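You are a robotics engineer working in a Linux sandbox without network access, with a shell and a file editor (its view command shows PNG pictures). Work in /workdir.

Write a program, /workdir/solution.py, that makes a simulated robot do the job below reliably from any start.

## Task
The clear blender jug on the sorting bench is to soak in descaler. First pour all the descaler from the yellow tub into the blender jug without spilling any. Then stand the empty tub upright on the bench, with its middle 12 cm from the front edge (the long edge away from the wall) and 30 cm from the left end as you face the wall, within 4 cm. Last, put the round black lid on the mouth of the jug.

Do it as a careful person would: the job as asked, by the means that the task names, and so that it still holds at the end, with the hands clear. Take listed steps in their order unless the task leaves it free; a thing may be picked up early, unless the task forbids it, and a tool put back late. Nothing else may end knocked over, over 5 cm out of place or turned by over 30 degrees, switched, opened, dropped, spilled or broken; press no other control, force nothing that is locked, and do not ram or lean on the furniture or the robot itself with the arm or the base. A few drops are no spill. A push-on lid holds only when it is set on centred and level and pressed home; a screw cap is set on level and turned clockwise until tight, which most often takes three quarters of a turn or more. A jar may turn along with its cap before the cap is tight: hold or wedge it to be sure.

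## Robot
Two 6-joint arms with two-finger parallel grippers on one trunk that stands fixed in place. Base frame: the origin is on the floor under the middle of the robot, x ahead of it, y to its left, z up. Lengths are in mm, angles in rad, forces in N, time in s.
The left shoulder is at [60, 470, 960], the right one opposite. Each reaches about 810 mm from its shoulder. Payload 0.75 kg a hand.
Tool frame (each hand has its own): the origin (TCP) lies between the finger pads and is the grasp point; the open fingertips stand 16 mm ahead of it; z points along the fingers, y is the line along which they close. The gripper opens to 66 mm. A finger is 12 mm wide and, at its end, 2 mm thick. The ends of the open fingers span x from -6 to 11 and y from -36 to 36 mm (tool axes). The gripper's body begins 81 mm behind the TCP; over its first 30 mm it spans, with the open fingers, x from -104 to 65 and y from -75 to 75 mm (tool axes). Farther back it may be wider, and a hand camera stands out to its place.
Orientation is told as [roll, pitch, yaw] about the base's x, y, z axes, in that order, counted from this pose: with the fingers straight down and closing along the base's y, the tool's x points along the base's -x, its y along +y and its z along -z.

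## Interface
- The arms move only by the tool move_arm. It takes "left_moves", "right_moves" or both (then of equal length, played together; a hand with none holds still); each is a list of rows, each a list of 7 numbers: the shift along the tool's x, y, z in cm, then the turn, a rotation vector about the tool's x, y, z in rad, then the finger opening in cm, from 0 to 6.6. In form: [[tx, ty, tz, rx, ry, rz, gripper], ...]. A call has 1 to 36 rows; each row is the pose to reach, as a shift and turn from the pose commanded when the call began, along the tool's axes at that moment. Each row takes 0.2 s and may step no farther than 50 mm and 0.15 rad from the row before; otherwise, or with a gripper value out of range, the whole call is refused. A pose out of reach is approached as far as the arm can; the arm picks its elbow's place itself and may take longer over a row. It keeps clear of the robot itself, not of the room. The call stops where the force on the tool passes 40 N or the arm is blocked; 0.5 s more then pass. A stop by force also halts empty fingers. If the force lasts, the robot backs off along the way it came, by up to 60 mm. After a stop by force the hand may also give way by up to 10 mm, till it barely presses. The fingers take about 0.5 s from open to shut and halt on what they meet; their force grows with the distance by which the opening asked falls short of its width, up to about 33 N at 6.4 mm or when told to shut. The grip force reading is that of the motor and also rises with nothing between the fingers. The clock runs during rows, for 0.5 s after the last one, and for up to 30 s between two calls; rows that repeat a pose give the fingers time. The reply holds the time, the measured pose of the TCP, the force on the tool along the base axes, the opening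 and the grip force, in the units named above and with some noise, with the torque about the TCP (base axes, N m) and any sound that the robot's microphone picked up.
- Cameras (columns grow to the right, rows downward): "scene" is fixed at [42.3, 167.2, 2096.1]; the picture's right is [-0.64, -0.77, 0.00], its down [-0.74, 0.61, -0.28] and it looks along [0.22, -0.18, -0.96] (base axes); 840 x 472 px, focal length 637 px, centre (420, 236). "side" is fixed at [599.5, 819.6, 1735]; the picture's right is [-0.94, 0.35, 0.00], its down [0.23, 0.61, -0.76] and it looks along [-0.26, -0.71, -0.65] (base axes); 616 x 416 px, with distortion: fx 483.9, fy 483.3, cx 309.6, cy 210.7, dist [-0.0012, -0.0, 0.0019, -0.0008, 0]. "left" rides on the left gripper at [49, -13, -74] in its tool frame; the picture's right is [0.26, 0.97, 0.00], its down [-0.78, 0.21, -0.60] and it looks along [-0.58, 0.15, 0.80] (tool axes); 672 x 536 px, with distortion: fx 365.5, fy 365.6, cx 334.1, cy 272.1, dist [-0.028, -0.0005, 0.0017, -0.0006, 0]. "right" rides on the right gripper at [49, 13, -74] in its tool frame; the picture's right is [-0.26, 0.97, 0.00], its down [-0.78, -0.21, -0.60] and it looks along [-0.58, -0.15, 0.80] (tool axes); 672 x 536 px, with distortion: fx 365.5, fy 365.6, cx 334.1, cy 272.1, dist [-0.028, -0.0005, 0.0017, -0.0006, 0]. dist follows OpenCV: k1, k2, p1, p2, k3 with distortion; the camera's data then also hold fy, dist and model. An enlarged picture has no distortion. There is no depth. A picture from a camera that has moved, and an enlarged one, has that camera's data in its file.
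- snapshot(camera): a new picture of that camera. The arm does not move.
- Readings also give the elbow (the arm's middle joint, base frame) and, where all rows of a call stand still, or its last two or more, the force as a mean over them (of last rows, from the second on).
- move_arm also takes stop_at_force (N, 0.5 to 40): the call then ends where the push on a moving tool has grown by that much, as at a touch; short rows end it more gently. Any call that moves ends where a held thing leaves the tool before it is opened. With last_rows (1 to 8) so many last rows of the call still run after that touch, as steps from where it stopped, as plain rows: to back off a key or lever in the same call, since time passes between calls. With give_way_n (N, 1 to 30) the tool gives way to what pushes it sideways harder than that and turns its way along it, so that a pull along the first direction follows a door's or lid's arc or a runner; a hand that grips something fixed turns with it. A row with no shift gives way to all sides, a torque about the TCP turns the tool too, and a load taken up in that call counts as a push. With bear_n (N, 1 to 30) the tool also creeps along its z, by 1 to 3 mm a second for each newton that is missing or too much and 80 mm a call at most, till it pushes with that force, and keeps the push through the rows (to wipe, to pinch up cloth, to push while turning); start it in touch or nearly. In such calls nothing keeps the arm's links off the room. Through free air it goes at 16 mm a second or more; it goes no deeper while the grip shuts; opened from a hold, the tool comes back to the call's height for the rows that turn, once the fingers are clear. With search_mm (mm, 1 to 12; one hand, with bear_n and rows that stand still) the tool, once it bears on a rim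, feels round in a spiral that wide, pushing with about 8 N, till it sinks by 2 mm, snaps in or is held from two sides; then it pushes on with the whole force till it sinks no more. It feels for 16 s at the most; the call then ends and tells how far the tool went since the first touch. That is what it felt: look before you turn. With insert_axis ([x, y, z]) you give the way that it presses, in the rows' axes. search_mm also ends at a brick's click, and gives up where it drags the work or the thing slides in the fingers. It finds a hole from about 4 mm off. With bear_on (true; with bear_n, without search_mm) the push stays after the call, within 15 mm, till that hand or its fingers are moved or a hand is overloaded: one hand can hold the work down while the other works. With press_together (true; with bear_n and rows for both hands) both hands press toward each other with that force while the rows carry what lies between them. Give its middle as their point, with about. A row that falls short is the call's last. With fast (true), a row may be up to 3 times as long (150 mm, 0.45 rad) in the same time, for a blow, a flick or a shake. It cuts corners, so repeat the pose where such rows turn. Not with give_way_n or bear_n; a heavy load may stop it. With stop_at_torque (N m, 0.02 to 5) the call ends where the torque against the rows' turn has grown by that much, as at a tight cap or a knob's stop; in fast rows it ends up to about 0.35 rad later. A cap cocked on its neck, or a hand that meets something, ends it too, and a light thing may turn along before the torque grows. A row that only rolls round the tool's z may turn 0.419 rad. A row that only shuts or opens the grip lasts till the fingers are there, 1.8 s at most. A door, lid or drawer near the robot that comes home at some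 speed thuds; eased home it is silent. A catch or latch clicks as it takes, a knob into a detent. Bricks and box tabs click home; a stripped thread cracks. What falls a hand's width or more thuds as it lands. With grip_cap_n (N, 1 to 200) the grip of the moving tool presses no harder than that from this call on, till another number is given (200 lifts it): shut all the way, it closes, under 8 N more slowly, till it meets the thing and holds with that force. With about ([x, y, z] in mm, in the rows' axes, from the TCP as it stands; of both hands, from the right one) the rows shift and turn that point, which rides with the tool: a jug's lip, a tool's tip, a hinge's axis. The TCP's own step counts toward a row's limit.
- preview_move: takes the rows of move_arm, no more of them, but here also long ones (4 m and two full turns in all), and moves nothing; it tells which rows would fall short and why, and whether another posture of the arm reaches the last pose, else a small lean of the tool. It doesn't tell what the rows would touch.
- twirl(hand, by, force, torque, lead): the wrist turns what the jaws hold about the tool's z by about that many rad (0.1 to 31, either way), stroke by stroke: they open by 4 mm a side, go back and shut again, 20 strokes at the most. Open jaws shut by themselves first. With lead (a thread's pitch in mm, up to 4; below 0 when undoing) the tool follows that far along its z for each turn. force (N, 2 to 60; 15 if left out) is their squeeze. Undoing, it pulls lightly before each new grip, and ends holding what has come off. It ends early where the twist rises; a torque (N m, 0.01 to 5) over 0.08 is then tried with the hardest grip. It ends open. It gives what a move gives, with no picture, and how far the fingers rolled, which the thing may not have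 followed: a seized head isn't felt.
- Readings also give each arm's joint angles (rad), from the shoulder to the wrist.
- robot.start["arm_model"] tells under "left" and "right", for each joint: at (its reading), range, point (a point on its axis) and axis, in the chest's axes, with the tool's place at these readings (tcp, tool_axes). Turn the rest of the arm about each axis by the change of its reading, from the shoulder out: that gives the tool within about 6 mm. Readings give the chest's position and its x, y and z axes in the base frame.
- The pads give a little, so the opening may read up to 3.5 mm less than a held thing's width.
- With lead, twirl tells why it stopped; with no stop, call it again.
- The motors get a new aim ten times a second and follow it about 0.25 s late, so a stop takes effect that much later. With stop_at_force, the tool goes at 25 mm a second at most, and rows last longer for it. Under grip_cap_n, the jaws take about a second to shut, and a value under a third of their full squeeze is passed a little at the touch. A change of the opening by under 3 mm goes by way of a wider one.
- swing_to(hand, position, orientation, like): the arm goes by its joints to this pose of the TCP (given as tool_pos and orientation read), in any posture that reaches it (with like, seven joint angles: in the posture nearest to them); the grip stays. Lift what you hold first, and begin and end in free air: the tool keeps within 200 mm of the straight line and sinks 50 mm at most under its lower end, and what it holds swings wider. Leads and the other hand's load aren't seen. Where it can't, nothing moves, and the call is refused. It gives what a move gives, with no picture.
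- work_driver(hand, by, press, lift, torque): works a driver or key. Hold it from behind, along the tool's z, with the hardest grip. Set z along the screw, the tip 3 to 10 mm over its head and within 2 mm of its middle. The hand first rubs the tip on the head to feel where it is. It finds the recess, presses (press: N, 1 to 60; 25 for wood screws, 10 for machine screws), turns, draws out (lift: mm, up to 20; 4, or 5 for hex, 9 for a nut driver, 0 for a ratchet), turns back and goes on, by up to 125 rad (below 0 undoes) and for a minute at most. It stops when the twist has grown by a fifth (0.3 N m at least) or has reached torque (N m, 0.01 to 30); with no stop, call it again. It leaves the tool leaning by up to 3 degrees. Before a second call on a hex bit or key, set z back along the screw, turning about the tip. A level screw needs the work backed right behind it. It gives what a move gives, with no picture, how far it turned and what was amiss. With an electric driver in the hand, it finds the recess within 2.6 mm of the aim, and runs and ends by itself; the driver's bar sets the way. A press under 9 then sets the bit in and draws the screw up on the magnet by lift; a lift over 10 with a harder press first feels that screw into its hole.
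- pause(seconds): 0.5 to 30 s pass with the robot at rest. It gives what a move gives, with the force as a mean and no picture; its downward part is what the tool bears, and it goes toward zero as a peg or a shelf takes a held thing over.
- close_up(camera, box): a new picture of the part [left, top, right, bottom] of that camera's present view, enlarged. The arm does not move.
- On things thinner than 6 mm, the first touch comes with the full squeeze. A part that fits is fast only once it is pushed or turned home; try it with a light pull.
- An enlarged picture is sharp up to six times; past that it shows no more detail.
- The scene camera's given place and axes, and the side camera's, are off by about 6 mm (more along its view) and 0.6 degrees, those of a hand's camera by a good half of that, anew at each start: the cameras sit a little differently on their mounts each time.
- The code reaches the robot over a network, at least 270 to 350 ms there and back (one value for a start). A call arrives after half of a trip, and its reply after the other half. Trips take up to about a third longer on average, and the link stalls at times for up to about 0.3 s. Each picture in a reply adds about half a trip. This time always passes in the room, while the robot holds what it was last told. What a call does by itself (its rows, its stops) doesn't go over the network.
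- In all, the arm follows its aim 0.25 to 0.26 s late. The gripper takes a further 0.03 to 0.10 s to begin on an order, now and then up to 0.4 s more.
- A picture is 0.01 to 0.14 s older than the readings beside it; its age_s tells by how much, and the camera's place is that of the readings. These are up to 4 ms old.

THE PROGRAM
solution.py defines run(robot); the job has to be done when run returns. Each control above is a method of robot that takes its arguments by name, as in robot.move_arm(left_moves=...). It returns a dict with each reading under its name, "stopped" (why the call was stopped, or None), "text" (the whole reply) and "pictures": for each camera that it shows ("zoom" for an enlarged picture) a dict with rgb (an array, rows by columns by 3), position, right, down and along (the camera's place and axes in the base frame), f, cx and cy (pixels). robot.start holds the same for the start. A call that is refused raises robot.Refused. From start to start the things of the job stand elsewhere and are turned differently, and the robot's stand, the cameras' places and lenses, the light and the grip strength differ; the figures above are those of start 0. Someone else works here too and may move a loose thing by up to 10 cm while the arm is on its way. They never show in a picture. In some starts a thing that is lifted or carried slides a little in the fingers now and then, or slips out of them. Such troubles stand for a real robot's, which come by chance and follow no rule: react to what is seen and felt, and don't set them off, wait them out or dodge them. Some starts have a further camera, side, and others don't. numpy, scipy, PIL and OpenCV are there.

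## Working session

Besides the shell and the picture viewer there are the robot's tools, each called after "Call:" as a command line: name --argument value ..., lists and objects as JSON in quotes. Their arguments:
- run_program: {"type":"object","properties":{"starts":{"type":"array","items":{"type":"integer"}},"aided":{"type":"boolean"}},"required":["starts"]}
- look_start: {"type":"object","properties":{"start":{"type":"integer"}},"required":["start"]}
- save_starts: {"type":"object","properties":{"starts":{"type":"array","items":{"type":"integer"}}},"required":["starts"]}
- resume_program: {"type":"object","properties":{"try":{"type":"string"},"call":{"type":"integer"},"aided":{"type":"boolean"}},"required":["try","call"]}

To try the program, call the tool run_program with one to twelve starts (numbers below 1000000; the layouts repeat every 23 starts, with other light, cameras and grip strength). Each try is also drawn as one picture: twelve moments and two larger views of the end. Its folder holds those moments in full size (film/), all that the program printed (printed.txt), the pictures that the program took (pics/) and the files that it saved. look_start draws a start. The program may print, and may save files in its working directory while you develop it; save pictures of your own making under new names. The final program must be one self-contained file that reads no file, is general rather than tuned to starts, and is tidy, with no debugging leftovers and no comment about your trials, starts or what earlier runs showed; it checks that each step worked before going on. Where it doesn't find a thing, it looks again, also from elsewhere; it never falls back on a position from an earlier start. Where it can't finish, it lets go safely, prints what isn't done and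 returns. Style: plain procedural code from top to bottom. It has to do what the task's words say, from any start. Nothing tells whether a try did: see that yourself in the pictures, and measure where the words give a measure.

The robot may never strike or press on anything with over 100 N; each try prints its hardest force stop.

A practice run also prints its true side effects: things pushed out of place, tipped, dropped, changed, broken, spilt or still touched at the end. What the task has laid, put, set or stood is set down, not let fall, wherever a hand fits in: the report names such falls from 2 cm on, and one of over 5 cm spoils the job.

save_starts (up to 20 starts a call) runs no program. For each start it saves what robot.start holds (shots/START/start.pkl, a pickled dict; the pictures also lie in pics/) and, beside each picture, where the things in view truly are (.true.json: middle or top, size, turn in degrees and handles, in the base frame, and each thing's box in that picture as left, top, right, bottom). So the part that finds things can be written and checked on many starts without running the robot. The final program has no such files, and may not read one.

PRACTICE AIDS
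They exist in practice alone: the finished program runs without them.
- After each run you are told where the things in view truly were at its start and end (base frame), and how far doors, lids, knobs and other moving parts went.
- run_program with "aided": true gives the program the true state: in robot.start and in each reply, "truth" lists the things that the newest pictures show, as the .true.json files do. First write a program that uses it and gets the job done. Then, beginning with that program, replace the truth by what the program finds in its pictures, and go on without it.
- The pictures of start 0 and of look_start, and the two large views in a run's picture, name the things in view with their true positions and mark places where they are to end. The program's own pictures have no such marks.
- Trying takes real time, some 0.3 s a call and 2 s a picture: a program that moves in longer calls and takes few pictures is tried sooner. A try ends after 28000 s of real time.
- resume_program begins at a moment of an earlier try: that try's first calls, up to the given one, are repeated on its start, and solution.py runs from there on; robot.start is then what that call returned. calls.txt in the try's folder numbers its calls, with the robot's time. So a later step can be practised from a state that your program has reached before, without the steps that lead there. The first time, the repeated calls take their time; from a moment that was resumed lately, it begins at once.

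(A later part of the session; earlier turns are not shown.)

View /workdir/runs/023_start26/film.png

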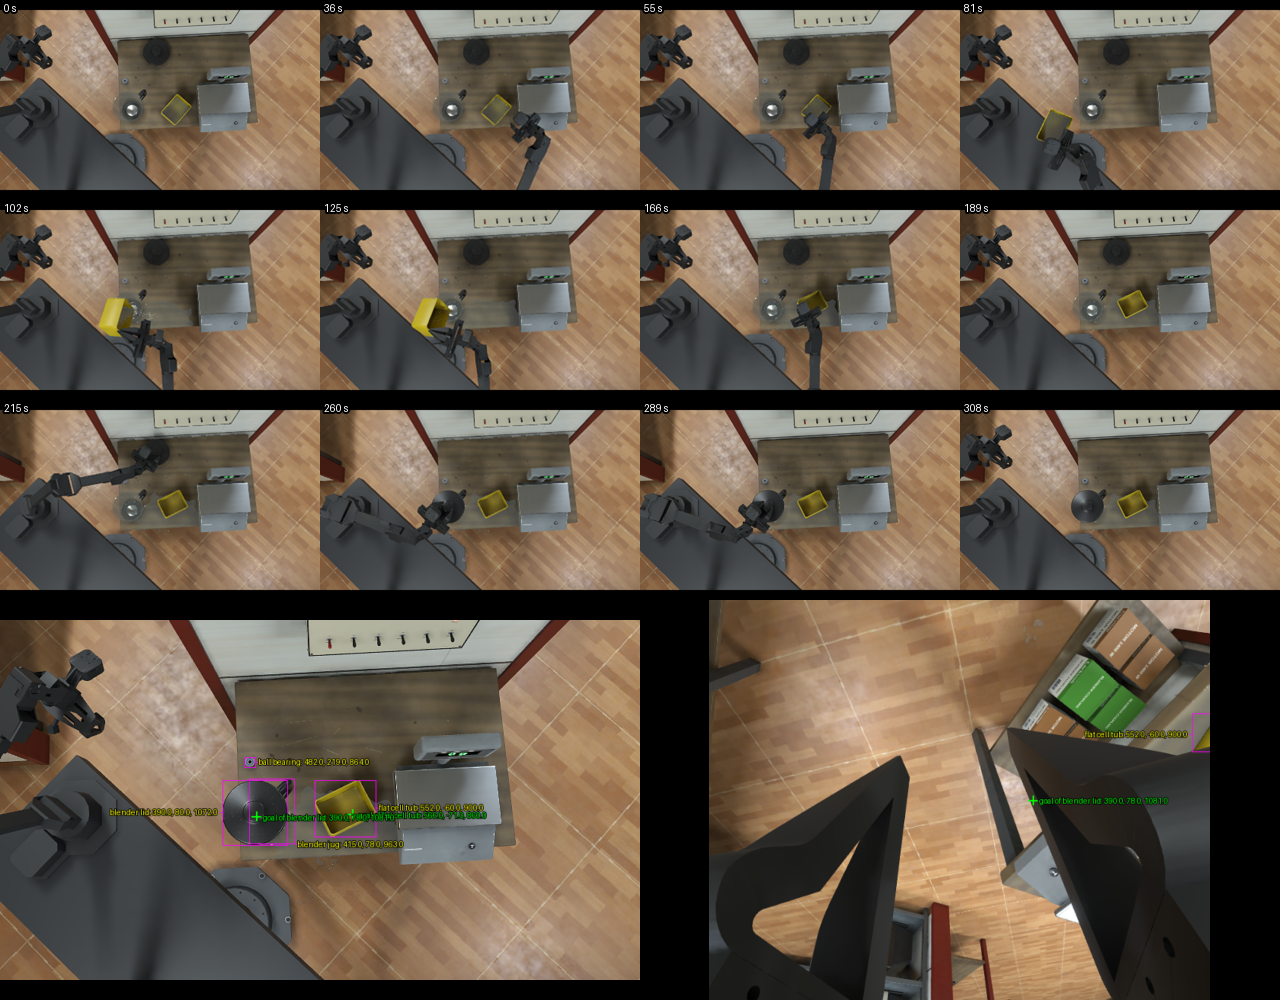

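```bash
cd /workdir; ls runs/023_start26/film; python3 - <<'E'
from PIL import Image
import glob
fs=sorted(glob.glob('/workdir/runs/023_start26/film/*'))
a=Image.open(fs[4]).convert('RGB'); print(a.size,fs[4]); w,h=a.size
c=a.crop((int(w*.25),int(h*.42),int(w*.55),int(h*.85))).resize((900,726),Image.LANCZOS)
b=Image.open('/workdir/runs/023_start26/fit041_tub.jpg').resize((900,506))
o=Image.new('RGB',(1800,726)); o.paste(c,(0,0)); o.paste(b,(900,0)); o.save('/workdir/out/m1.png')
E
grep -n "ahead\|over" src_v1/*.py src_v2/*.py dev/*.py 2>/dev/null | grep interp | cut -c1-200; ls dev/*.py | tr '\n' ' '
```

```text
00_0s.png
01_36s.png
02_55s.png
03_81s.png
04_102s.png
05_125s.png
06_166s.png
07_189s.png
08_215s.png
09_260s.png
10_289s.png
11_308s.png
(640, 400) /workdir/runs/023_start26/film/04_102s.png
src_v1/c_plan.py:232:    ahead = np.interp(degrees, [0, 30, 45, 60, 75, 90, 105], [-20, 5, 18, 22, 17, 6, 2])
src_v1/c_plan.py:233:    over = np.interp(degrees, [0, 30, 45, 60, 75, 90, 105], [104, 89, 75, 58, 41, 25, 22])
src_v2/c_plan.py:236:    ahead = np.interp(degrees, [0, 30, 45, 60, 75, 90, 105], [-20, 5, 18, 22, 17, 6, 2])
src_v2/c_plan.py:237:    over = np.interp(degrees, [0, 30, 45, 60, 75, 90, 105], [104, 89, 75, 58, 41, 25, 22])
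dev/main.py:861:    ahead = np.interp(degrees, [0, 30, 45, 60, 75, 90, 105], [-20, 5, 18, 22, 17, 6, 2])
dev/main.py:862:    over = np.interp(degrees, [0, 30, 45, 60, 75, 90, 105], [130, 112, 92, 72, 55, 39, 35])
dev/build.py dev/centring.py dev/dbg.py dev/ed.py dev/exp1.py dev/exp2.py dev/exp20.py dev/exp3.py dev/exp4.py dev/exp5.py dev/exp_lag.py dev/fit.py dev/harness.py dev/kin.py dev/main.py dev/mont.py dev/o1.py dev/o2.py dev/o3.py dev/o4.py dev/o5.py dev/o6.py dev/o7.py dev/p1.py dev/plan.py dev/refit.py dev/slides.py dev/summ.py dev/t1.py dev/t10.py dev/t11.py dev/t12.py dev/t13.py dev/t14.py dev/t15.py dev/t16.py dev/t17.py dev/t18.py dev/t19.py dev/t2.py dev/t20.py dev/t21.py dev/t22.py dev/t23.py dev/t24.py dev/t25.py dev/t26.py dev/t27.py dev/t28.py dev/t29.py dev/t3.py dev/t30.py dev/t31.py dev/t4.py dev/t5.py dev/t6.py dev/t7.py dev/t8.py dev/t9.py dev/util.py 
```

View /workdir/out/m1.png

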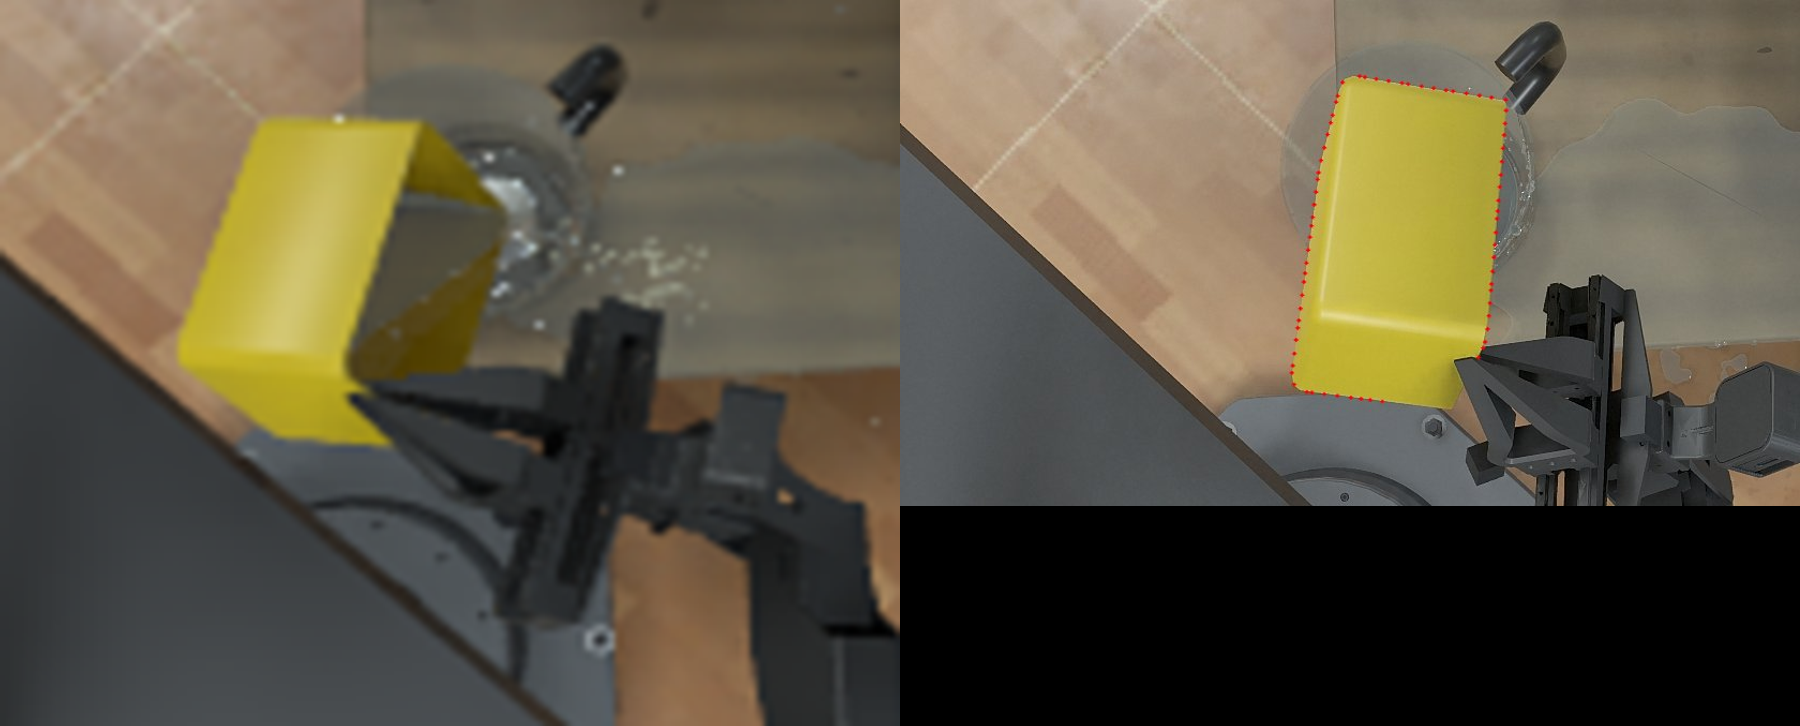

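```bash
cd /workdir; wc -l src/*; cat src/f_job.py
```

```text
  199 src/a_geom.py
  402 src/b_see.py
  381 src/c_plan.py
  127 src/d_move.py
  121 src/e_look.py
  367 src/f_job.py
 1597 total

# ---------------------------------------------------------------- picking up, carrying and setting down

def gripping(state, hand, name):
    low, high = (1, 8) if name == 'tub' else (42, 56)
    return low < state['reading'][hand + '_gripper_width'] < high and state['reading'][hand + '_finger_force'] > 5


def set_fingers(state, hand, opening):
    state['opening'][hand] = opening
    nudge(state, hand, np.zeros(3), 4)


def check_hold(state, play_across=.5):
    """Make sure that the thing is still in the hand, and note how it has slid; tells whether the camera showed that."""
    held = state['held']
    if not gripping(state, held['hand'], held['name']):
        raise Trouble(f"the {held['name']} has slipped from the fingers")
    pic, fingers = hand_view(state, held['hand'], ORIGIN)
    seen = match(pic, held['name'], held['seen'], fingers, (2, play_across, 2),
                 (play_across / 100, .03, play_across / 100), widen=True)
    held['seen'] = seen or held['seen']
    return seen is not None


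def align_scene(state, shift):
    """Make the scene camera agree with the arm about the held thing; tells whether it showed that thing.

    A marked slant about the line between the fingers means that the thing has turned in them.
    """
    held, balls = state['held'], arms_in_the_way(state)
    name, pinch = held['name'], tool_pose(state, held['hand'])[1][:, 1]
    pic = zoom_on(state, middle_of(name, held_pose(state)), 125)
    for _ in range(3):
        pose = held_pose(state)
        seen = match(pic, name, pose, balls, (shift, shift, 1), .04, widen=name == 'tub')
        if seen is None:
            return False
        slant = Rotation.from_matrix(seen[1] @ pose[1].T).as_rotvec() @ pinch
        if name == 'lid' or abs(slant) < .06:
            break
        held['seen'] = compose((np.zeros(3), turn(1, slant)), held['seen'])
    shift_scene(state, middle_of(name, pose) - middle_of(name, seen))
    return True


def first_sight(state, name, hand, grip, pose):
    """Look at a thing from a little way off, with the scene camera and the hand's; gives its pose as the arm has it."""
    travel(state, hand, look_pose(hand, name, pose, grip, state['world']))
    shown = share_in_view(state['world']['eye'], name, pose, arms_in_the_way(state)) > .3
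    there = close_look(state, name, pose, (5, 5, EXACT)) if shown else pose
    if there is None or np.linalg.norm(there[0] - pose[0]) > 10:
        raise Trouble(f'the {name} is no longer where it was')
    seen = sight(state, hand, name, pose, 16, .06)
    if seen is None:
        raise Trouble(f'the {hand} camera does not show the {name} where it should be')
    if shown:
        shift_scene(state, seen[0] - there[0])
    state['world'][name] = np.r_[seen[0][:2], pose[0][2]], pose[1]
    return seen


def pick_up(state, name, hand, grip, pose):
    """Grip a thing that stands in a pose, guided by the hand's camera, and lift it."""
    def way_in(short):
        return turned(backed_off(compose(pose, grip), short), state['bias'][hand].T)

    state['opening'][hand], state['bias'][hand] = OPEN[name], np.eye(3)
    state['last_grip'] = name, hand, pose[1] @ grip[1]
    pose = first_sight(state, name, hand, grip, pose)
    travel(state, hand, way_in(APPROACH))
    for short, shift, lean in ((55, 5, .02), (25, 3, .01), (6, 2, .007)):
        go_straight(state, hand, way_in(short), 10, within=4)
        seen = sight(state, hand, name, pose, shift, lean)
        if seen is None and short > 50:
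            raise Trouble(f'the {hand} camera has lost sight of the {name}')
        pose = seen or pose
    go_straight(state, hand, way_in(0), 8, within=2.5)
    if np.linalg.norm(tool_pose(state, hand)[0] - way_in(0)[0]) > 6:
        raise Trouble(f'the fingers do not get to their place on the {name}')
    if name == 'lid':
        nudge(state, hand, -7 * UP, 4)  # The knob is low, so the fingertips go right down to the flange.
    set_fingers(state, hand, 0.)
    seen = compose(inverse(turned(tool_pose(state, hand), state['bias'][hand])), pose)
    state['held'] = {'hand': hand, 'name': name, 'seen': seen}
    if not gripping(state, hand, name):
        raise Trouble(f'the fingers missed the {name}')
    check_hold(state, play_across=2)
    rise(state, hand, LIFT)
    check_hold(state)
    align_scene(state, 10)


def carry(state, goal):
    """Take the held thing to a pose by a clear route, keeping it level."""
    hand, name, grip = state['held']['hand'], state['held']['name'], held_grip(state)
    rise(state, hand, 6)
    q, slack = solve(hand, compose(goal, grip))
    path = slack > 0 and route(hand, joints(state, hand), q, laden_balls(hand, name, grip), state['world'], (name,), inverse(grip))
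    if not path:
        raise Trouble(f'there is no clear route for the {name}')
    follow(state, hand, path, 18)
    check_hold(state)


def bring(state, goal, stride=10, within=np.inf):
    """Take the held thing straight to a pose."""
    go_straight(state, state['held']['hand'], compose(goal, held_grip(state)), stride, within)


def let_go(state):
    hand, name = state['held']['hand'], state['held']['name']
    if gripping(state, hand, name):
        state['world'][name] = held_pose(state)
    state['held'] = None
    set_fingers(state, hand, OPEN[name])
    back_off(state, hand)


def put_down(state, rating, rest):
    """Stand the held thing on the bench in the pose rest, which the arm reaches with that ease."""
    if rating < .05:
        raise Trouble(f"there is no room to set the {state['held']['name']} down")
    carry(state, shifted(rest, LIFT * UP))
    align_scene(state, 10)
    bring(state, shifted(rest, 18 * UP), within=4)
    if not lower(state, state['held']['hand'], 40):
        raise Trouble(f"the {state['held']['name']} does not come to rest on the bench")
    let_go(state)


def put_down_for(state, uses):
    """Stand the held thing where it can be gripped anew for one of the uses."""
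    hand, name, world = state['held']['hand'], state['held']['name'], state['world']
    places = regrip_places(name, uses, with_arms_home(world))
    put_down(state, *rest_for_regrip(hand, name, held_grip(state), places, world))


def take(state, name, find_uses):
    """Pick a thing up with a grip that suits its use, after shifting it on the bench if it stands badly for that."""
    world = state['world']
    uses = find_uses(world)
    plan = choose(name, uses, world, state['failed'])
    if plan is None or plan[0] < .55:
        detour = choose(name, detour_uses(name, uses, world), world, state['failed'])
        if detour and (plan is None or detour[0] > plan[0] + .2):
            pick_up(state, name, *detour[1:4])
            put_down_for(state, uses)
            survey(state, LOOSE)
            plan = choose(name, find_uses(world), world, state['failed'])
    if plan is None:
        raise Trouble(f'the {name} is out of reach')
    pick_up(state, name, *plan[1:4])


def lookout_near(state, goal):
    """A pose for the held thing near goal in which it and the arm hide little of the jug from the scene camera."""
    hand, name, grip, world = state['held']['hand'], state['held']['name'], held_grip(state), state['world']
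    offsets = np.concatenate([np.zeros((1, 3))] + [r * turn(2, YAWS[::3])[:, :, 0] for r in (50, 90, 130, 170)])
    poses = goal[0] + offsets, np.array([goal[1]] * len(offsets))
    q, rating = ease(hand, compose(poses, grip), laden_balls(hand, name, grip), world, (name,))
    merit = np.full(len(q), -1.)
    for k in np.nonzero((rating > .3) & (np.abs(q - q[0]).max(1) < 1))[0]:
        share = jug_share_past(hand, name, grip, one_of(poses, k), world)
        merit[k] = min(share, .9) - np.linalg.norm(offsets[k]) / 800
    return one_of(poses, merit.argmax())


def jug_has_stayed(state):
    """Look at the jug past the held thing and note where it is; tells whether that is about where it was."""
    world, before, balls = state['world'], state['world']['jug'], before_the_jug(state)
    share = jug_share(world, balls)
    jug = look_at_jug(state, before, 5) or locate(state, 'jug', scene_picture(state), balls)
    if jug is None and share > .45:
        raise Trouble('the jug is no longer where it was')
    stayed = jug is None or np.linalg.norm(jug[0] - before[0]) < 12
    if share > .6 or not stayed:
        world['jug'] = jug
    return stayed


# ---------------------------------------------------------------- the job

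def tip(state, way, last, stride):
    """Tilt the held tub over the jug from its present angle to another."""
    poses = pour_pose(state['world'], way, np.linspace(tilt_of(held_pose(state)[1]), last, 40))
    follow(state, state['held']['hand'], compose(poses, held_grip(state)), stride)


def aim_tub(state):
    """Bring the tub over the jug and tilt it to just short of pouring; gives the way to pour, or None."""
    world = state['world']
    rating, way = best_pour(state['held']['hand'], held_grip(state), world)
    if rating < .08:
        raise Trouble('this grip does not reach the jug')
    carry(state, lookout_near(state, pour_pose(world, way, POUR_TILTS[0])))
    align_scene(state, 10)
    if not jug_has_stayed(state):
        return None
    bring(state, pour_pose(world, way, POUR_TILTS[0]), within=6)
    tip(state, way, BRINK, 12)
    if not check_hold(state) | align_scene(state, 8):
        raise Trouble('no camera shows how the tub hangs over the jug')
    if not jug_has_stayed(state):
        return None
    bring(state, pour_pose(world, way, BRINK), within=4)
    return way


def empty_tub(state, way):
    """Tip the tub past level, let it drain, and tip it back whatever happens; tells whether it was past level."""
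    try:
        for stride in (7, 5):
            tip(state, way, POUR_TILTS[-1], stride)
            take_in(state, state['robot'].pause(seconds=4))
            check_hold(state)
            align_scene(state, 8)
            if tilt_of(held_pose(state)[1]) > DRAINED:
                return True
        return False
    finally:
        rise(state, state['held']['hand'], 8)
        tip(state, (way[0] + 8 * UP, *way[1:]), POUR_TILTS[0], 14)


def pour_descaler(state):
    survey(state, LOOSE)
    take(state, 'tub', pouring_uses)
    for _ in range(2):
        way = aim_tub(state) or aim_tub(state) or aim_tub(state)
        if way is None:
            raise Trouble('the jug does not stay in place')
        if not empty_tub(state, way):
            raise Trouble('the tub does not tip far enough')
        check_hold(state)
        tub = held_pose(state)
        if not shows_liquid(zoom_on(state, middle_of('tub', tub), 125), tub, arms_in_the_way(state)):
            return


def tub_on_spot(world):
    spot = place(world['bench'], TUB_SPOT[None])[0]
    return np.linalg.norm((world['tub'][0] - spot)[:2]) < 30


def stand_tub(state):
    world = state['world']
    if state['held'] and rest_on_spot(state['held']['hand'], held_grip(state), world)[0] < .1:
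        put_down_for(state, standing_uses(with_arms_home(world)))
    if not state['held']:
        survey(state, ('tub',))
        if tub_on_spot(world):
            return
        take(state, 'tub', standing_uses)
    put_down(state, *rest_on_spot(state['held']['hand'], held_grip(state), world))
    survey(state, ('tub',))
    if not tub_on_spot(world):
        raise Trouble('the tub stands off its spot')


def aim_lid(state):
    """Bring the lid to hover level over the middle of the jug's mouth; tells whether the jug has stayed meanwhile."""
    world = state['world']
    rating, (seat, R) = rest_on_jug(state['held']['hand'], held_grip(state), world)
    if rating < .05:
        raise Trouble('this grip does not reach the jug')
    carry(state, lookout_near(state, (seat + (LIFT + 5) * UP, R)))
    if not jug_has_stayed(state):
        return False
    bring(state, (seat_of(world['jug']) + (LIFT + 3) * UP, R), within=4)
    check_hold(state)
    if not jug_has_stayed(state):
        return False
    for shift, height in ((8, 25), (4, 20), (3, 18), (3, 17)):
        if not align_scene(state, shift):
            raise Trouble('the scene camera does not show the lid over the jug')
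        if height < 20 and np.linalg.norm((held_pose(state)[0] - world['jug'][0])[:2]) < 1.5:
            break
        bring(state, (seat_of(world['jug']) + height * UP, R), 6, within=1.5)
    return True


def seat_lid(state):
    """Lower the held lid into the jug's mouth; if it stops high and off the middle, lift it off again."""
    hand, seat = state['held']['hand'], seat_of(state['world']['jug'])
    if lower(state, hand, 35):
        if held_pose(state)[0][2] < seat[2] + 7:
            return True
        lid = close_look(state, 'lid', (seat, np.eye(3)), (5, 5, EXACT), .04)
        if lid and np.linalg.norm(lid[0] - seat) < 3.5:
            return True
    rise(state, hand, LIFT)
    return False


def lid_on_jug(state):
    """With the hands clear, look at the jug: the pose of the lid if it lies on top and hides the cone, or None."""
    go_home(state)
    jug = state['world']['jug']
    if match(zoom_on(state, jug[0] + 130 * UP, 140), 'cone', jug, arms_in_the_way(state), (10, 10, EXACT)):
        return None
    return close_look(state, 'lid', (seat_of(jug), np.eye(3)), (10, 10, EXACT), .06)


def seated(lid, jug):
    return lid is not None and np.linalg.norm(lid[0] - seat_of(jug)) < 5.5 and tilt_of(lid[1]) < .07


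def cover_jug(state):
    world = state['world']
    lid = lid_on_jug(state)
    if lid is None:
        survey(state, ('jug', 'lid'))
    world['lid'] = lid or world['lid']
    if seated(lid, world['jug']):
        return
    take(state, 'lid', covering_uses)
    if not any(aim_lid(state) and seat_lid(state) for _ in range(4)):
        raise Trouble('the lid does not go into the mouth of the jug')
    let_go(state)
    if not seated(lid_on_jug(state), world['jug']):
        raise Trouble('the lid does not sit in the mouth of the jug')


def clear_away(state):
    """Stand whatever is held on the bench, open the hands and take them home."""
    held, world = state['held'], state['world']
    if held and gripping(state, held['hand'], held['name']):
        spots = bench_spots(world)
        costs = np.linalg.norm(spots - world[held['name']][0], axis=1) / 1000
        put_down(state, *best_rest(held['hand'], held['name'], held_grip(state), spots, costs, world))
    elif held:
        let_go(state)
    for hand in HANDS:
        if clearance(hand, joints(state, hand), finger_balls(0), world) < 15:
            back_off(state, hand)
    go_home(state)


def attempt(step, state):
    """Run a step; tells whether it worked."""
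    try:
        step(state)
    except Trouble as trouble:
        print(f'Trouble: {trouble}.')
        return False
    return True


def run(robot):
    scene = robot.start['pictures']['scene']
    state = {'robot': robot, 'scene': scene, 'world': {'eye': np.array(scene['position'])}, 'held': None, 'failed': [],
             'opening': dict.fromkeys(HANDS, OPEN['lid']), 'sides': dict.fromkeys(HANDS, np.zeros(6)), 'bias': {}}
    take_in(state, robot.start)
    state['cameras'] = {hand: hand_camera(state, hand) for hand in HANDS}
    steps = [('pour the descaler into the jug', pour_descaler), ('stand the tub on its spot', stand_tub),
             ('put the lid on the jug', cover_jug), ('leave the tub on its spot', stand_tub)]
    tries_left = 8
    while steps and tries_left:
        state['last_grip'] = None
        if attempt(steps[0][1], state):
            steps.pop(0)
            continue
        state['failed'] += [state['last_grip']] if state['last_grip'] else []
        tries_left = tries_left - 1 if any(attempt(clear_away, state) for _ in range(4)) else 0
    for what, _ in steps:
        print(f'Not done: {what}.')
```

```bash
cd /workdir; cat src/c_plan.py
```

```text
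# ---------------------------------------------------------------- keeping clear of things

def box_gap(points, pose, low, high):
    """How far the points are outside a box that is given in a pose's frame."""
    beyond = np.abs((points - pose[0]) @ pose[1] - np.add(low, high) / 2) - np.subtract(high, low) / 2
    return np.linalg.norm(np.maximum(beyond, 0), axis=-1) + np.minimum(beyond.max(-1), 0)


def cylinder_gap(points, pose, radius, height):
    d = points - pose[0]
    out, over = np.hypot(d[..., 0], d[..., 1]) - radius, d[..., 2] - height
    return np.hypot(np.maximum(out, 0), np.maximum(over, 0)) + np.minimum(np.maximum(out, over), 0)


def room_gap(points, world, ignore=()):
    """How far the points are from the nearest known thing in the room."""
    frames = dict(world, robot=ORIGIN, wall=world.get('bench'))
    return np.min([gap(points, frames[name], *size) for gap, shapes in ((box_gap, BOXES), (cylinder_gap, CYLINDERS))
                   for name, *size in shapes if frames.get(name) and name not in ignore], 0)


def clearance(hand, q, tool_balls, world, ignore=()):
    """The least gap between an arm at the joint angles q and the room or the other arm."""
    centres, radii = arm_balls(hand, q, tool_balls)
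    other, other_radii = world[HANDS[hand == 'left']]
    square = (centres ** 2).sum(-1)[..., None] - 2 * centres @ other.T + (other ** 2).sum(-1)
    to_other = (np.sqrt(np.maximum(square, 0)) - other_radii - 25).min(-1)
    return (np.minimum(room_gap(centres, world, ignore), to_other) - radii).min(-1)


def with_arms_home(world):
    return dict(world, **{hand: arm_balls(hand, HOME, hand_balls(hand, OPEN['lid'])) for hand in HANDS})


def load_balls(name, hold):
    """Balls that make up the tub or the lid, in the frame of the tool that holds it in the pose hold."""
    if name == 'tub':
        radius = 12
        edge = ring(*(TUB_HALF - 10), 0, 22)[0]
        centres = np.concatenate([edge + z * UP for z in (10, 40, 70)])
    else:
        radius = 13
        centres = ring(*[LID_RADIUS - 12] * 3, 20)[0] + 13 * UP
    return np.c_[place(hold, centres), np.full(len(centres), radius)]


def with_load(balls, name, pose):
    """The balls, and more that cover the tub or the lid in a pose."""
    load = load_balls(name, pose)
    return np.r_[balls[0], load[:, :3], [middle_of(name, pose)]], np.r_[balls[1], load[:, 3] + 10, 50]


def jug_share(world, balls):
    """How much of the jug's cone or rim the scene camera sees past the balls."""
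    return max(share_in_view(world['eye'], part, world['jug'], balls) for part in ('cone', 'rim'))


def jug_share_past(hand, name, grip, pose, world):
    """The same past an arm that holds the tub or the lid in a pose."""
    centres, radii = arm_balls(hand, solve(hand, compose(pose, grip))[0], hand_balls(hand, WIDTH[name]))
    return jug_share(world, with_load((centres, radii + 15), name, pose))


def ease(hand, poses, tool_balls, world, ignore=()):
    """Joint angles for tool poses, and how comfortable each is: 1 is roomy, under 0 cannot be done."""
    q, slack = solve(hand, poses)
    rating = np.minimum(slack / .3, 1)
    able = rating > 0
    if able.any():
        rating[able] = np.minimum(rating[able], clearance(hand, q[able], tool_balls, world, ignore) / 40)
    return q, rating


def laden_balls(hand, name, grip):
    return np.r_[hand_balls(hand, WIDTH[name]), load_balls(name, inverse(grip))]


def bent_paths(hand, start, goal, bends, hold):
    """Tool poses along the line between two sets of joint angles, bent by a shift and a yaw at three points."""
    t = np.linspace(0, 1, 41)[:, None]
    p, R = forward(hand, start + t * (goal - start))[0]
    if hold is not None:
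        tilts = tilt_of(R @ hold[1])
        R = levelling(R @ hold[1], np.maximum(tilts[0] * (1 - 2 * t[:, 0]), tilts[-1] * (2 * t[:, 0] - 1))) @ R
    bend = np.c_[7 * t * (1 - t) ** 5, 16 * t ** 2 * (1 - t) ** 2, 7 * t ** 5 * (1 - t)] * [2, 1, 2] @ bends
    return p + bend[..., :3], turn(2, bend[..., 3] / 300) @ R


def route(hand, start, goal, tool_balls, world, ignore=(), hold=None):
    """Tool poses from the joint angles start to goal, clear of the room, or None. A held thing is kept level."""
    ends = np.array([start, goal])
    end_gap, end_slack = clearance(hand, ends, tool_balls, world, ignore), solve(hand, forward(hand, ends)[0])[1]
    rng, mean, spread = np.random.default_rng(0), np.zeros((3, 4)), np.full((3, 4), 60.)
    best = np.inf, np.zeros((3, 4)), None
    for attempt in range(14):
        bends = np.r_[[best[1]], rng.normal(mean, spread, (59, 3, 4))]
        p, R = bent_paths(hand, start, goal, bends, hold)
        q, slack = solve(hand, (p, R))
        jumps = np.abs(np.diff(q, axis=1)).max(-1)
        gone = np.c_[np.zeros(len(p)), np.cumsum(np.linalg.norm(np.diff(p, axis=1), axis=-1) + 100 * jumps, 1)]
        wanted = np.minimum(45, np.minimum(end_gap[0] + .1 * gone, end_gap[1] + .1 * (gone[:, -1:] - gone)))
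        short = np.maximum(wanted - clearance(hand, q, tool_balls, world, ignore), 0) / (np.maximum(wanted, 0) / 3 + 3)
        strain = np.maximum(min(.12, end_slack.min()) - slack, 0) / .06
        worst = np.maximum(np.maximum(short, strain).max(1), jumps.max(1) / .35 * (jumps.max(1) > .35))
        cost = gone[:, -1] + 400 * worst + 800 * (short + strain).mean(1)
        order = cost.argsort()
        best = worst[order[0]], bends[order[0]], (p[order[0]], R[order[0]])
        if best[0] < .3 and (attempt > 2 or order[0] == attempt == 0):
            break
        mean, spread = bends[order[:6]].mean(0), .5 * spread + .5 * bends[order[:6]].std(0) + 2
    return best[2] if best[0] < 1 else None


# ---------------------------------------------------------------- choosing grips

def leaning_tool(heading, lean, side):
    """A tool that leans from straight down toward a heading; its fingers close across that heading."""
    return turn(2, heading) @ turn(1, np.pi - lean) @ turn(2, np.pi * side)


def backed_off(tool, by):
    """The tool's pose on its way in to a grip, this far short of it."""
    return shifted(tool, by * unit(.25 * UP - tool[1][..., 2]))


def clears_tub(frame, grip, half, out):
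    """Whether the hand stays off the tub on its way in to a grip on the wall at x = out of a frame in the tub."""
    way_in = compose(inverse(frame), backed_off(grip, np.arange(0, 41, 5.)[:, None]))
    walls = [((-out, y - TUB_WALL / 2, 0), (out, y + TUB_WALL / 2, TUB_HEIGHT)) for y in np.array([-1, 1]) * (half - TUB_WALL / 2)]
    return all((box_gap(place(way_in, balls[:, :3] * [1, 0, 1]), ORIGIN, *wall) - balls[:, 3]).min() > least
               for balls, least in ((palm_balls('left'), 6), (FINGER_BALLS, 4)) for wall in walls)


@cache
def tub_grips():
    """Tool poses in the tub's frame that pinch one wall, as near its middle as the hand's shape allows."""
    grips = []
    for wall in (0, 1):
        frame, (out, half) = (np.zeros(3), turn(2, wall * np.pi / 2)), np.roll(TUB_HALF, wall)
        for lean in np.radians([0, 15, 25, 35, 42, 49, 55]):
            for way, side in ((1, 0), (1, 1), (-1, 0), (-1, 1))[:4 if lean else 2]:
                tries = [compose(frame, (np.array([out - TUB_WALL / 2, way * ahead, TUB_HEIGHT - 12]),
                                         leaning_tool(way * np.pi / 2, lean, side))) for ahead in range(0, 21, 2)]
                grips += [grip for grip in tries if clears_tub(frame, grip, half, out)][:1]
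    return grips


def lid_grips():
    """Tool poses in the lid's frame that pinch the knob with the fingertips just over the flange."""
    grips = []
    for lean, side in product(np.radians(np.arange(15, 66, 5)), (0, 1)):
        R = leaning_tool(0., lean, side)
        pad = R @ [4.5, 0, 10]
        lowest = (R @ [[0, 9], [0, 0], [16, 16]])[2].min()
        grips.append((np.array([-pad[0], -pad[1], LID_FLANGE + 3 - lowest]), R))
    return grips


def hands_and_grips(name):
    return [(hand, grip) for hand in HANDS for grip in (tub_grips() if name == 'tub' else lid_grips())]


def turned_about(spots, yaws):
    """Level poses on each of the spots with each of the yaws."""
    return np.repeat(spots, len(yaws), 0), np.tile(turn(2, yaws), (len(spots), 1, 1))


def one_of(poses, index):
    return poses[0][index], poses[1][index]


def grip_ease(hand, name, poses, grip, world):
    """How comfortable it is to come in to a grip, to lift, and to leave, for each of a thing's poses."""
    tool = compose(poses, grip)
    places = [backed_off(tool, by)[0] for by in (0, APPROACH / 2, APPROACH)] + [tool[0] + LIFT * UP]
    q, slack = solve(hand, (np.array(places), tool[1]))
    rating = np.where(np.abs(q - q[0]).max((0, 2)) < 1, np.minimum(slack.min(0) / .3, 1), -1)
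    able = rating > .1
    if able.any():
        balls, support = hand_balls(hand, OPEN[name]), 'jug' if poses[0][0, 2] > BENCH_Z + 100 else 'bench'
        rating[able] = np.min([rating[able], clearance(hand, q[:, able], balls, world, (name, support)).min(0) / 40,
                               clearance(hand, q[0, able], palm_balls(hand), world, (name,)) / 25], 0)
    return rating


def best_way_round(hand, name, grip, world):
    """Of the poses in which a thing looks the same, the one that suits a grip best, as (ease, pose)."""
    spot, R = world[name]
    poses = turned_about([spot], np.arctan2(R[1, 0], R[0, 0]) + (YAWS[::len(YAWS) // 2] if name == 'tub' else YAWS))
    rating = grip_ease(hand, name, poses, grip, world)
    return rating.max(), one_of(poses, rating.argmax())


def look_pose(hand, name, pose, grip, world):
    """A tool pose near the way in to a grip from which the hand's camera sees all of a thing, clear of the fingers."""
    pitch, away = (grid.ravel() for grid in np.meshgrid(np.radians([0, -15, 15, -30, 30]), [285, 245, 205]))
    R, way_in = pose[1] @ grip[1] @ turn(1, pitch), backed_off(compose(pose, grip), APPROACH)
    ray = R @ OVER_FINGERS
    poses = middle_of(name, pose) - away[:, None] * ray - R @ CAMERA, R
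    q, rating = ease(hand, poses, hand_balls(hand, OPEN[name]), world)
    way = np.abs(q - solve(hand, way_in)[0]).max(1)
    merit = np.minimum(rating, .6) + np.interp(-ray[:, 2], (0, .7, .9, 1), (0, .7, .7, .5)) + away / 1000 - .3 * way
    return one_of(poses, np.where(rating > .2, merit, -np.inf).argmax()) if rating.max() > .2 else way_in


def standing_room(name, poses, world):
    """How much room a thing has round it in each of the poses: 1 is enough."""
    body = load_balls(name, ORIGIN)
    return np.minimum((room_gap(place(poses, body[:, :3]), world, (name, 'bench')) - body[:, 3]).min(-1) / 20, 1)


def best_rest(hand, name, grip, spots, costs, world):
    """The best pose in which to set a held thing down on one of the spots, as (ease less the spot's cost, pose)."""
    poses = turned_about(spots, YAWS)
    rating = standing_room(name, poses, world)
    able = rating > .1
    if able.any():
        rating[able] = np.minimum(rating[able], grip_ease(hand, name, one_of(poses, able), grip, world))
    rating = np.where(rating > .1, rating * (1 - np.repeat(costs, len(YAWS))), -1)
    return rating.max(), one_of(poses, rating.argmax())


def rest_on_spot(hand, grip, world):
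    """The best pose for the held tub on its spot or a little off it, as (ease, pose)."""
    best = -1, None
    for off in (0, 12, 24):
        spots = place(world['bench'], TUB_SPOT + off * turn(2, np.arange(8 if off else 1) * np.pi / 4)[:, :, 0])
        if best[0] < 1 - off / 40:
            best = max(best, best_rest(hand, 'tub', grip, spots, [off / 40] * len(spots), world), key=lambda rest: rest[0])
    return best


def bench_spots(world):
    return place(world['bench'], np.array([[x, y, 0.] for x in range(-160, 161, 40) for y in range(-260, 221, 40)]))


def seat_of(jug):
    return jug[0] + (JUG_HEIGHT - LID_SKIRT) * UP


def rest_on_jug(hand, grip, world):
    """The best pose for the held lid on the jug, as (ease, pose); the scene camera should see its edge."""
    poses = turned_about([seat_of(world['jug'])], YAWS)
    rating = grip_ease(hand, 'lid', poses, grip, world)
    edge = ring(*[LID_RADIUS] * 3, 15)[0] + poses[0][0] + 18 * UP
    for k in np.nonzero(rating > .1)[0]:
        balls = arm_balls(hand, solve(hand, compose(one_of(poses, k), grip))[0], hand_balls(hand, WIDTH['lid']))
        rating[k] *= np.interp(hidden(world['eye'], edge, (balls[0], balls[1] + 8)).mean(), [.3, .6, .8], [1, .8, .3])
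    return rating.max(), one_of(poses, rating.argmax())


POUR_TILTS, BRINK, DRAINED = np.radians([15, 30, 45, 60, 75, 90, 104]), np.radians(35), np.radians(98)


def tipped(foot, spout, heading, tilt):
    """The tub tilted toward its direction spout, which faces heading, with that corner edge over a jug's foot."""
    degrees = np.degrees(tilt)
    lip = np.r_[np.sign([np.cos(spout), np.sin(spout)]) * (TUB_HALF - 3), TUB_HEIGHT]
    ahead = np.interp(degrees, [0, 30, 45, 60, 75, 90, 105], [-20, 5, 18, 22, 17, 6, 2])
    over = np.interp(degrees, [0, 30, 45, 60, 75, 90, 105], [130, 112, 92, 72, 55, 39, 35])
    R = turn(2, heading) @ turn(1, tilt) @ turn(2, -spout)
    offset = np.stack(np.broadcast_arrays(ahead * np.cos(heading), ahead * np.sin(heading), JUG_HEIGHT + over), -1)
    return foot + offset - R @ lip, R


def pour_pose(world, way, tilt):
    """The tub's pose at a tilt; a way to pour is (offset from the jug's middle, spout, a heading for each tilt)."""
    offset, spout, headings = way
    return tipped(world['jug'][0] + offset, spout, np.interp(tilt, POUR_TILTS, headings), tilt)


def best_headings(q, rating):
    """Of the tables of joint angles and ease by tilt and heading, the easiest smooth run of headings: (ease, headings)."""
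    best, came_from = rating[0], []
    for k in range(1, len(POUR_TILTS)):
        options = np.array([np.where(np.abs(np.roll(q[k - 1], by, 0) - q[k]).max(1) < .7,
                                     np.minimum(np.roll(best, by), rating[k]) - .02 * abs(by), -1) for by in (-1, 0, 1)])
        best = options.max(0)
        came_from.append(options.argmax(0) - 1)
    path = [best.argmax()]
    for step in came_from[::-1]:
        path.insert(0, path[0] - step[path[0] % len(YAWS)])
    return best.max(), YAWS[1] * np.array(path)


def best_pour(hand, grip, world):
    """The best way to pour with a grip, over a corner away from the fingers and with the jug in sight: (ease, way)."""
    held_wall = np.sign(grip[1][:2, 1] @ grip[0][:2]) * grip[1][:2, 1]
    corners = [corner for corner in ((1, 1), (-1, 1), (-1, -1), (1, -1)) if np.dot(corner, held_wall) < 0]
    best = -1, None
    for nearer, angle, corner in product((0, 20), np.radians([45, 22, 68]), corners):
        worth = (.6 if nearer else 1) * (1 if abs(angle - np.pi / 4) < .1 else .95)
        offset = nearer * unit((SHOULDER[hand] - world['jug'][0]) * (1 - UP))
        spout = np.arctan2(corner[1] * np.sin(angle), corner[0] * np.cos(angle))
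        poses = compose(tipped(world['jug'][0] + offset, spout, YAWS, POUR_TILTS[:, None]), grip)
        if worth * min(solve(hand, poses)[1].max(1).min() / .3, 1) <= max(best[0], .05):
            continue
        rating, headings = best_headings(*ease(hand, poses, hand_balls(hand, WIDTH['tub']), world, ('tub',)))
        way = offset, spout, headings
        worth *= np.interp(jug_share_past(hand, 'tub', grip, pour_pose(world, way, BRINK), world), (.25, .5), (.75, 1))
        if rating * worth > best[0]:
            best = rating * worth, way
    return best


# A use is (ease, hand, grip, the pose that the thing is first carried to).

def pouring_uses(world):
    uses = []
    for hand, grip in hands_and_grips('tub'):
        rating, way = best_pour(hand, grip, world)
        if rating > .15:
            rating = min(rating, .45 + .55 * max(rest_on_spot(hand, grip, world)[0], 0))
            uses.append((rating, hand, grip, pour_pose(world, way, POUR_TILTS[0])))
    return uses


def resting_uses(grips, rest):
    """The uses of (hand, grip) pairs that end in the pose which rest(hand, grip) gives."""
    rests = [(*rest(hand, grip), hand, grip) for hand, grip in grips]
    return [(rating, hand, grip, shifted(pose, LIFT * UP)) for rating, pose, hand, grip in rests if rating > .15]


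def standing_uses(world):
    return resting_uses(hands_and_grips('tub'), lambda hand, grip: rest_on_spot(hand, grip, world))


def covering_uses(world):
    return resting_uses(hands_and_grips('lid'), lambda hand, grip: rest_on_jug(hand, grip, world))


def regrip_places(name, uses, world):
    """Poses on the bench in which a thing can be gripped anew for one of the uses, and how well."""
    spots = bench_spots(world)
    poses = turned_about(spots, YAWS)
    room, later = standing_room(name, poses, world), np.zeros(len(poses[0]))
    for rating, hand, grip, _ in sorted(uses, key=lambda use: -use[0])[:10]:
        able = (room > .5) & (later < rating)
        if able.any():
            later[able] = np.clip(grip_ease(hand, name, one_of(poses, able), grip, world), later[able], rating)
    later = later.reshape(len(spots), 2 if name == 'tub' else len(YAWS), -1)
    later = np.minimum(np.broadcast_to(later.max(1, keepdims=True), later.shape).ravel(), room)
    later -= np.linalg.norm(poses[0] - world[name][0], axis=1) / 2000
    return one_of(poses, later > .2), later[later > .2]


def rest_for_regrip(hand, name, grip, places, world):
    """The best of the places for a new grip to set a held thing down on, as (ease, pose)."""
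    poses, later = places
    if not len(later):
        return -1, None
    rating = np.minimum(grip_ease(hand, name, poses, grip, world), later)
    return rating.max(), one_of(poses, rating.argmax())


def detour_uses(name, uses, world):
    """The uses that take a thing to a place on the bench where it can be gripped anew for one of the given uses."""
    places = regrip_places(name, uses, world)
    firsts = sorted(hands_and_grips(name), key=lambda first: -best_way_round(first[0], name, first[1], world)[0])
    return resting_uses(firsts[:8], lambda hand, grip: rest_for_regrip(hand, name, grip, places, world))


def choose(name, uses, world, failed):
    """The use that is best all the way from where the thing is, as (ease, hand, grip, its pose now, its next pose).

    A grip counts for less if it is like one of the failed ones, which are given as (thing, hand, tool's axes).
    """
    plans = []
    for rating, hand, grip, goal in uses:
        first, pose = best_way_round(hand, name, grip, world)
        alike = sum(np.sum(axes * (pose[1] @ grip[1])) > 2.8 for *what, axes in failed if what == [name, hand])
        if min(first, rating) > .15:
            plans.append(((.7 * min(first, rating) + .15 * (first + rating)) * .8 ** alike ** 2, hand, grip, pose, goal))
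    for plan in sorted(plans, key=lambda plan: -plan[0])[:12]:
        _, hand, grip, pose, goal = plan
        ends = [solve(hand, compose(end, grip))[0] for end in (shifted(pose, LIFT * UP), goal)]
        if route(hand, *ends, laden_balls(hand, name, grip), world, (name,), inverse(grip)):
            return plan
    return None
```

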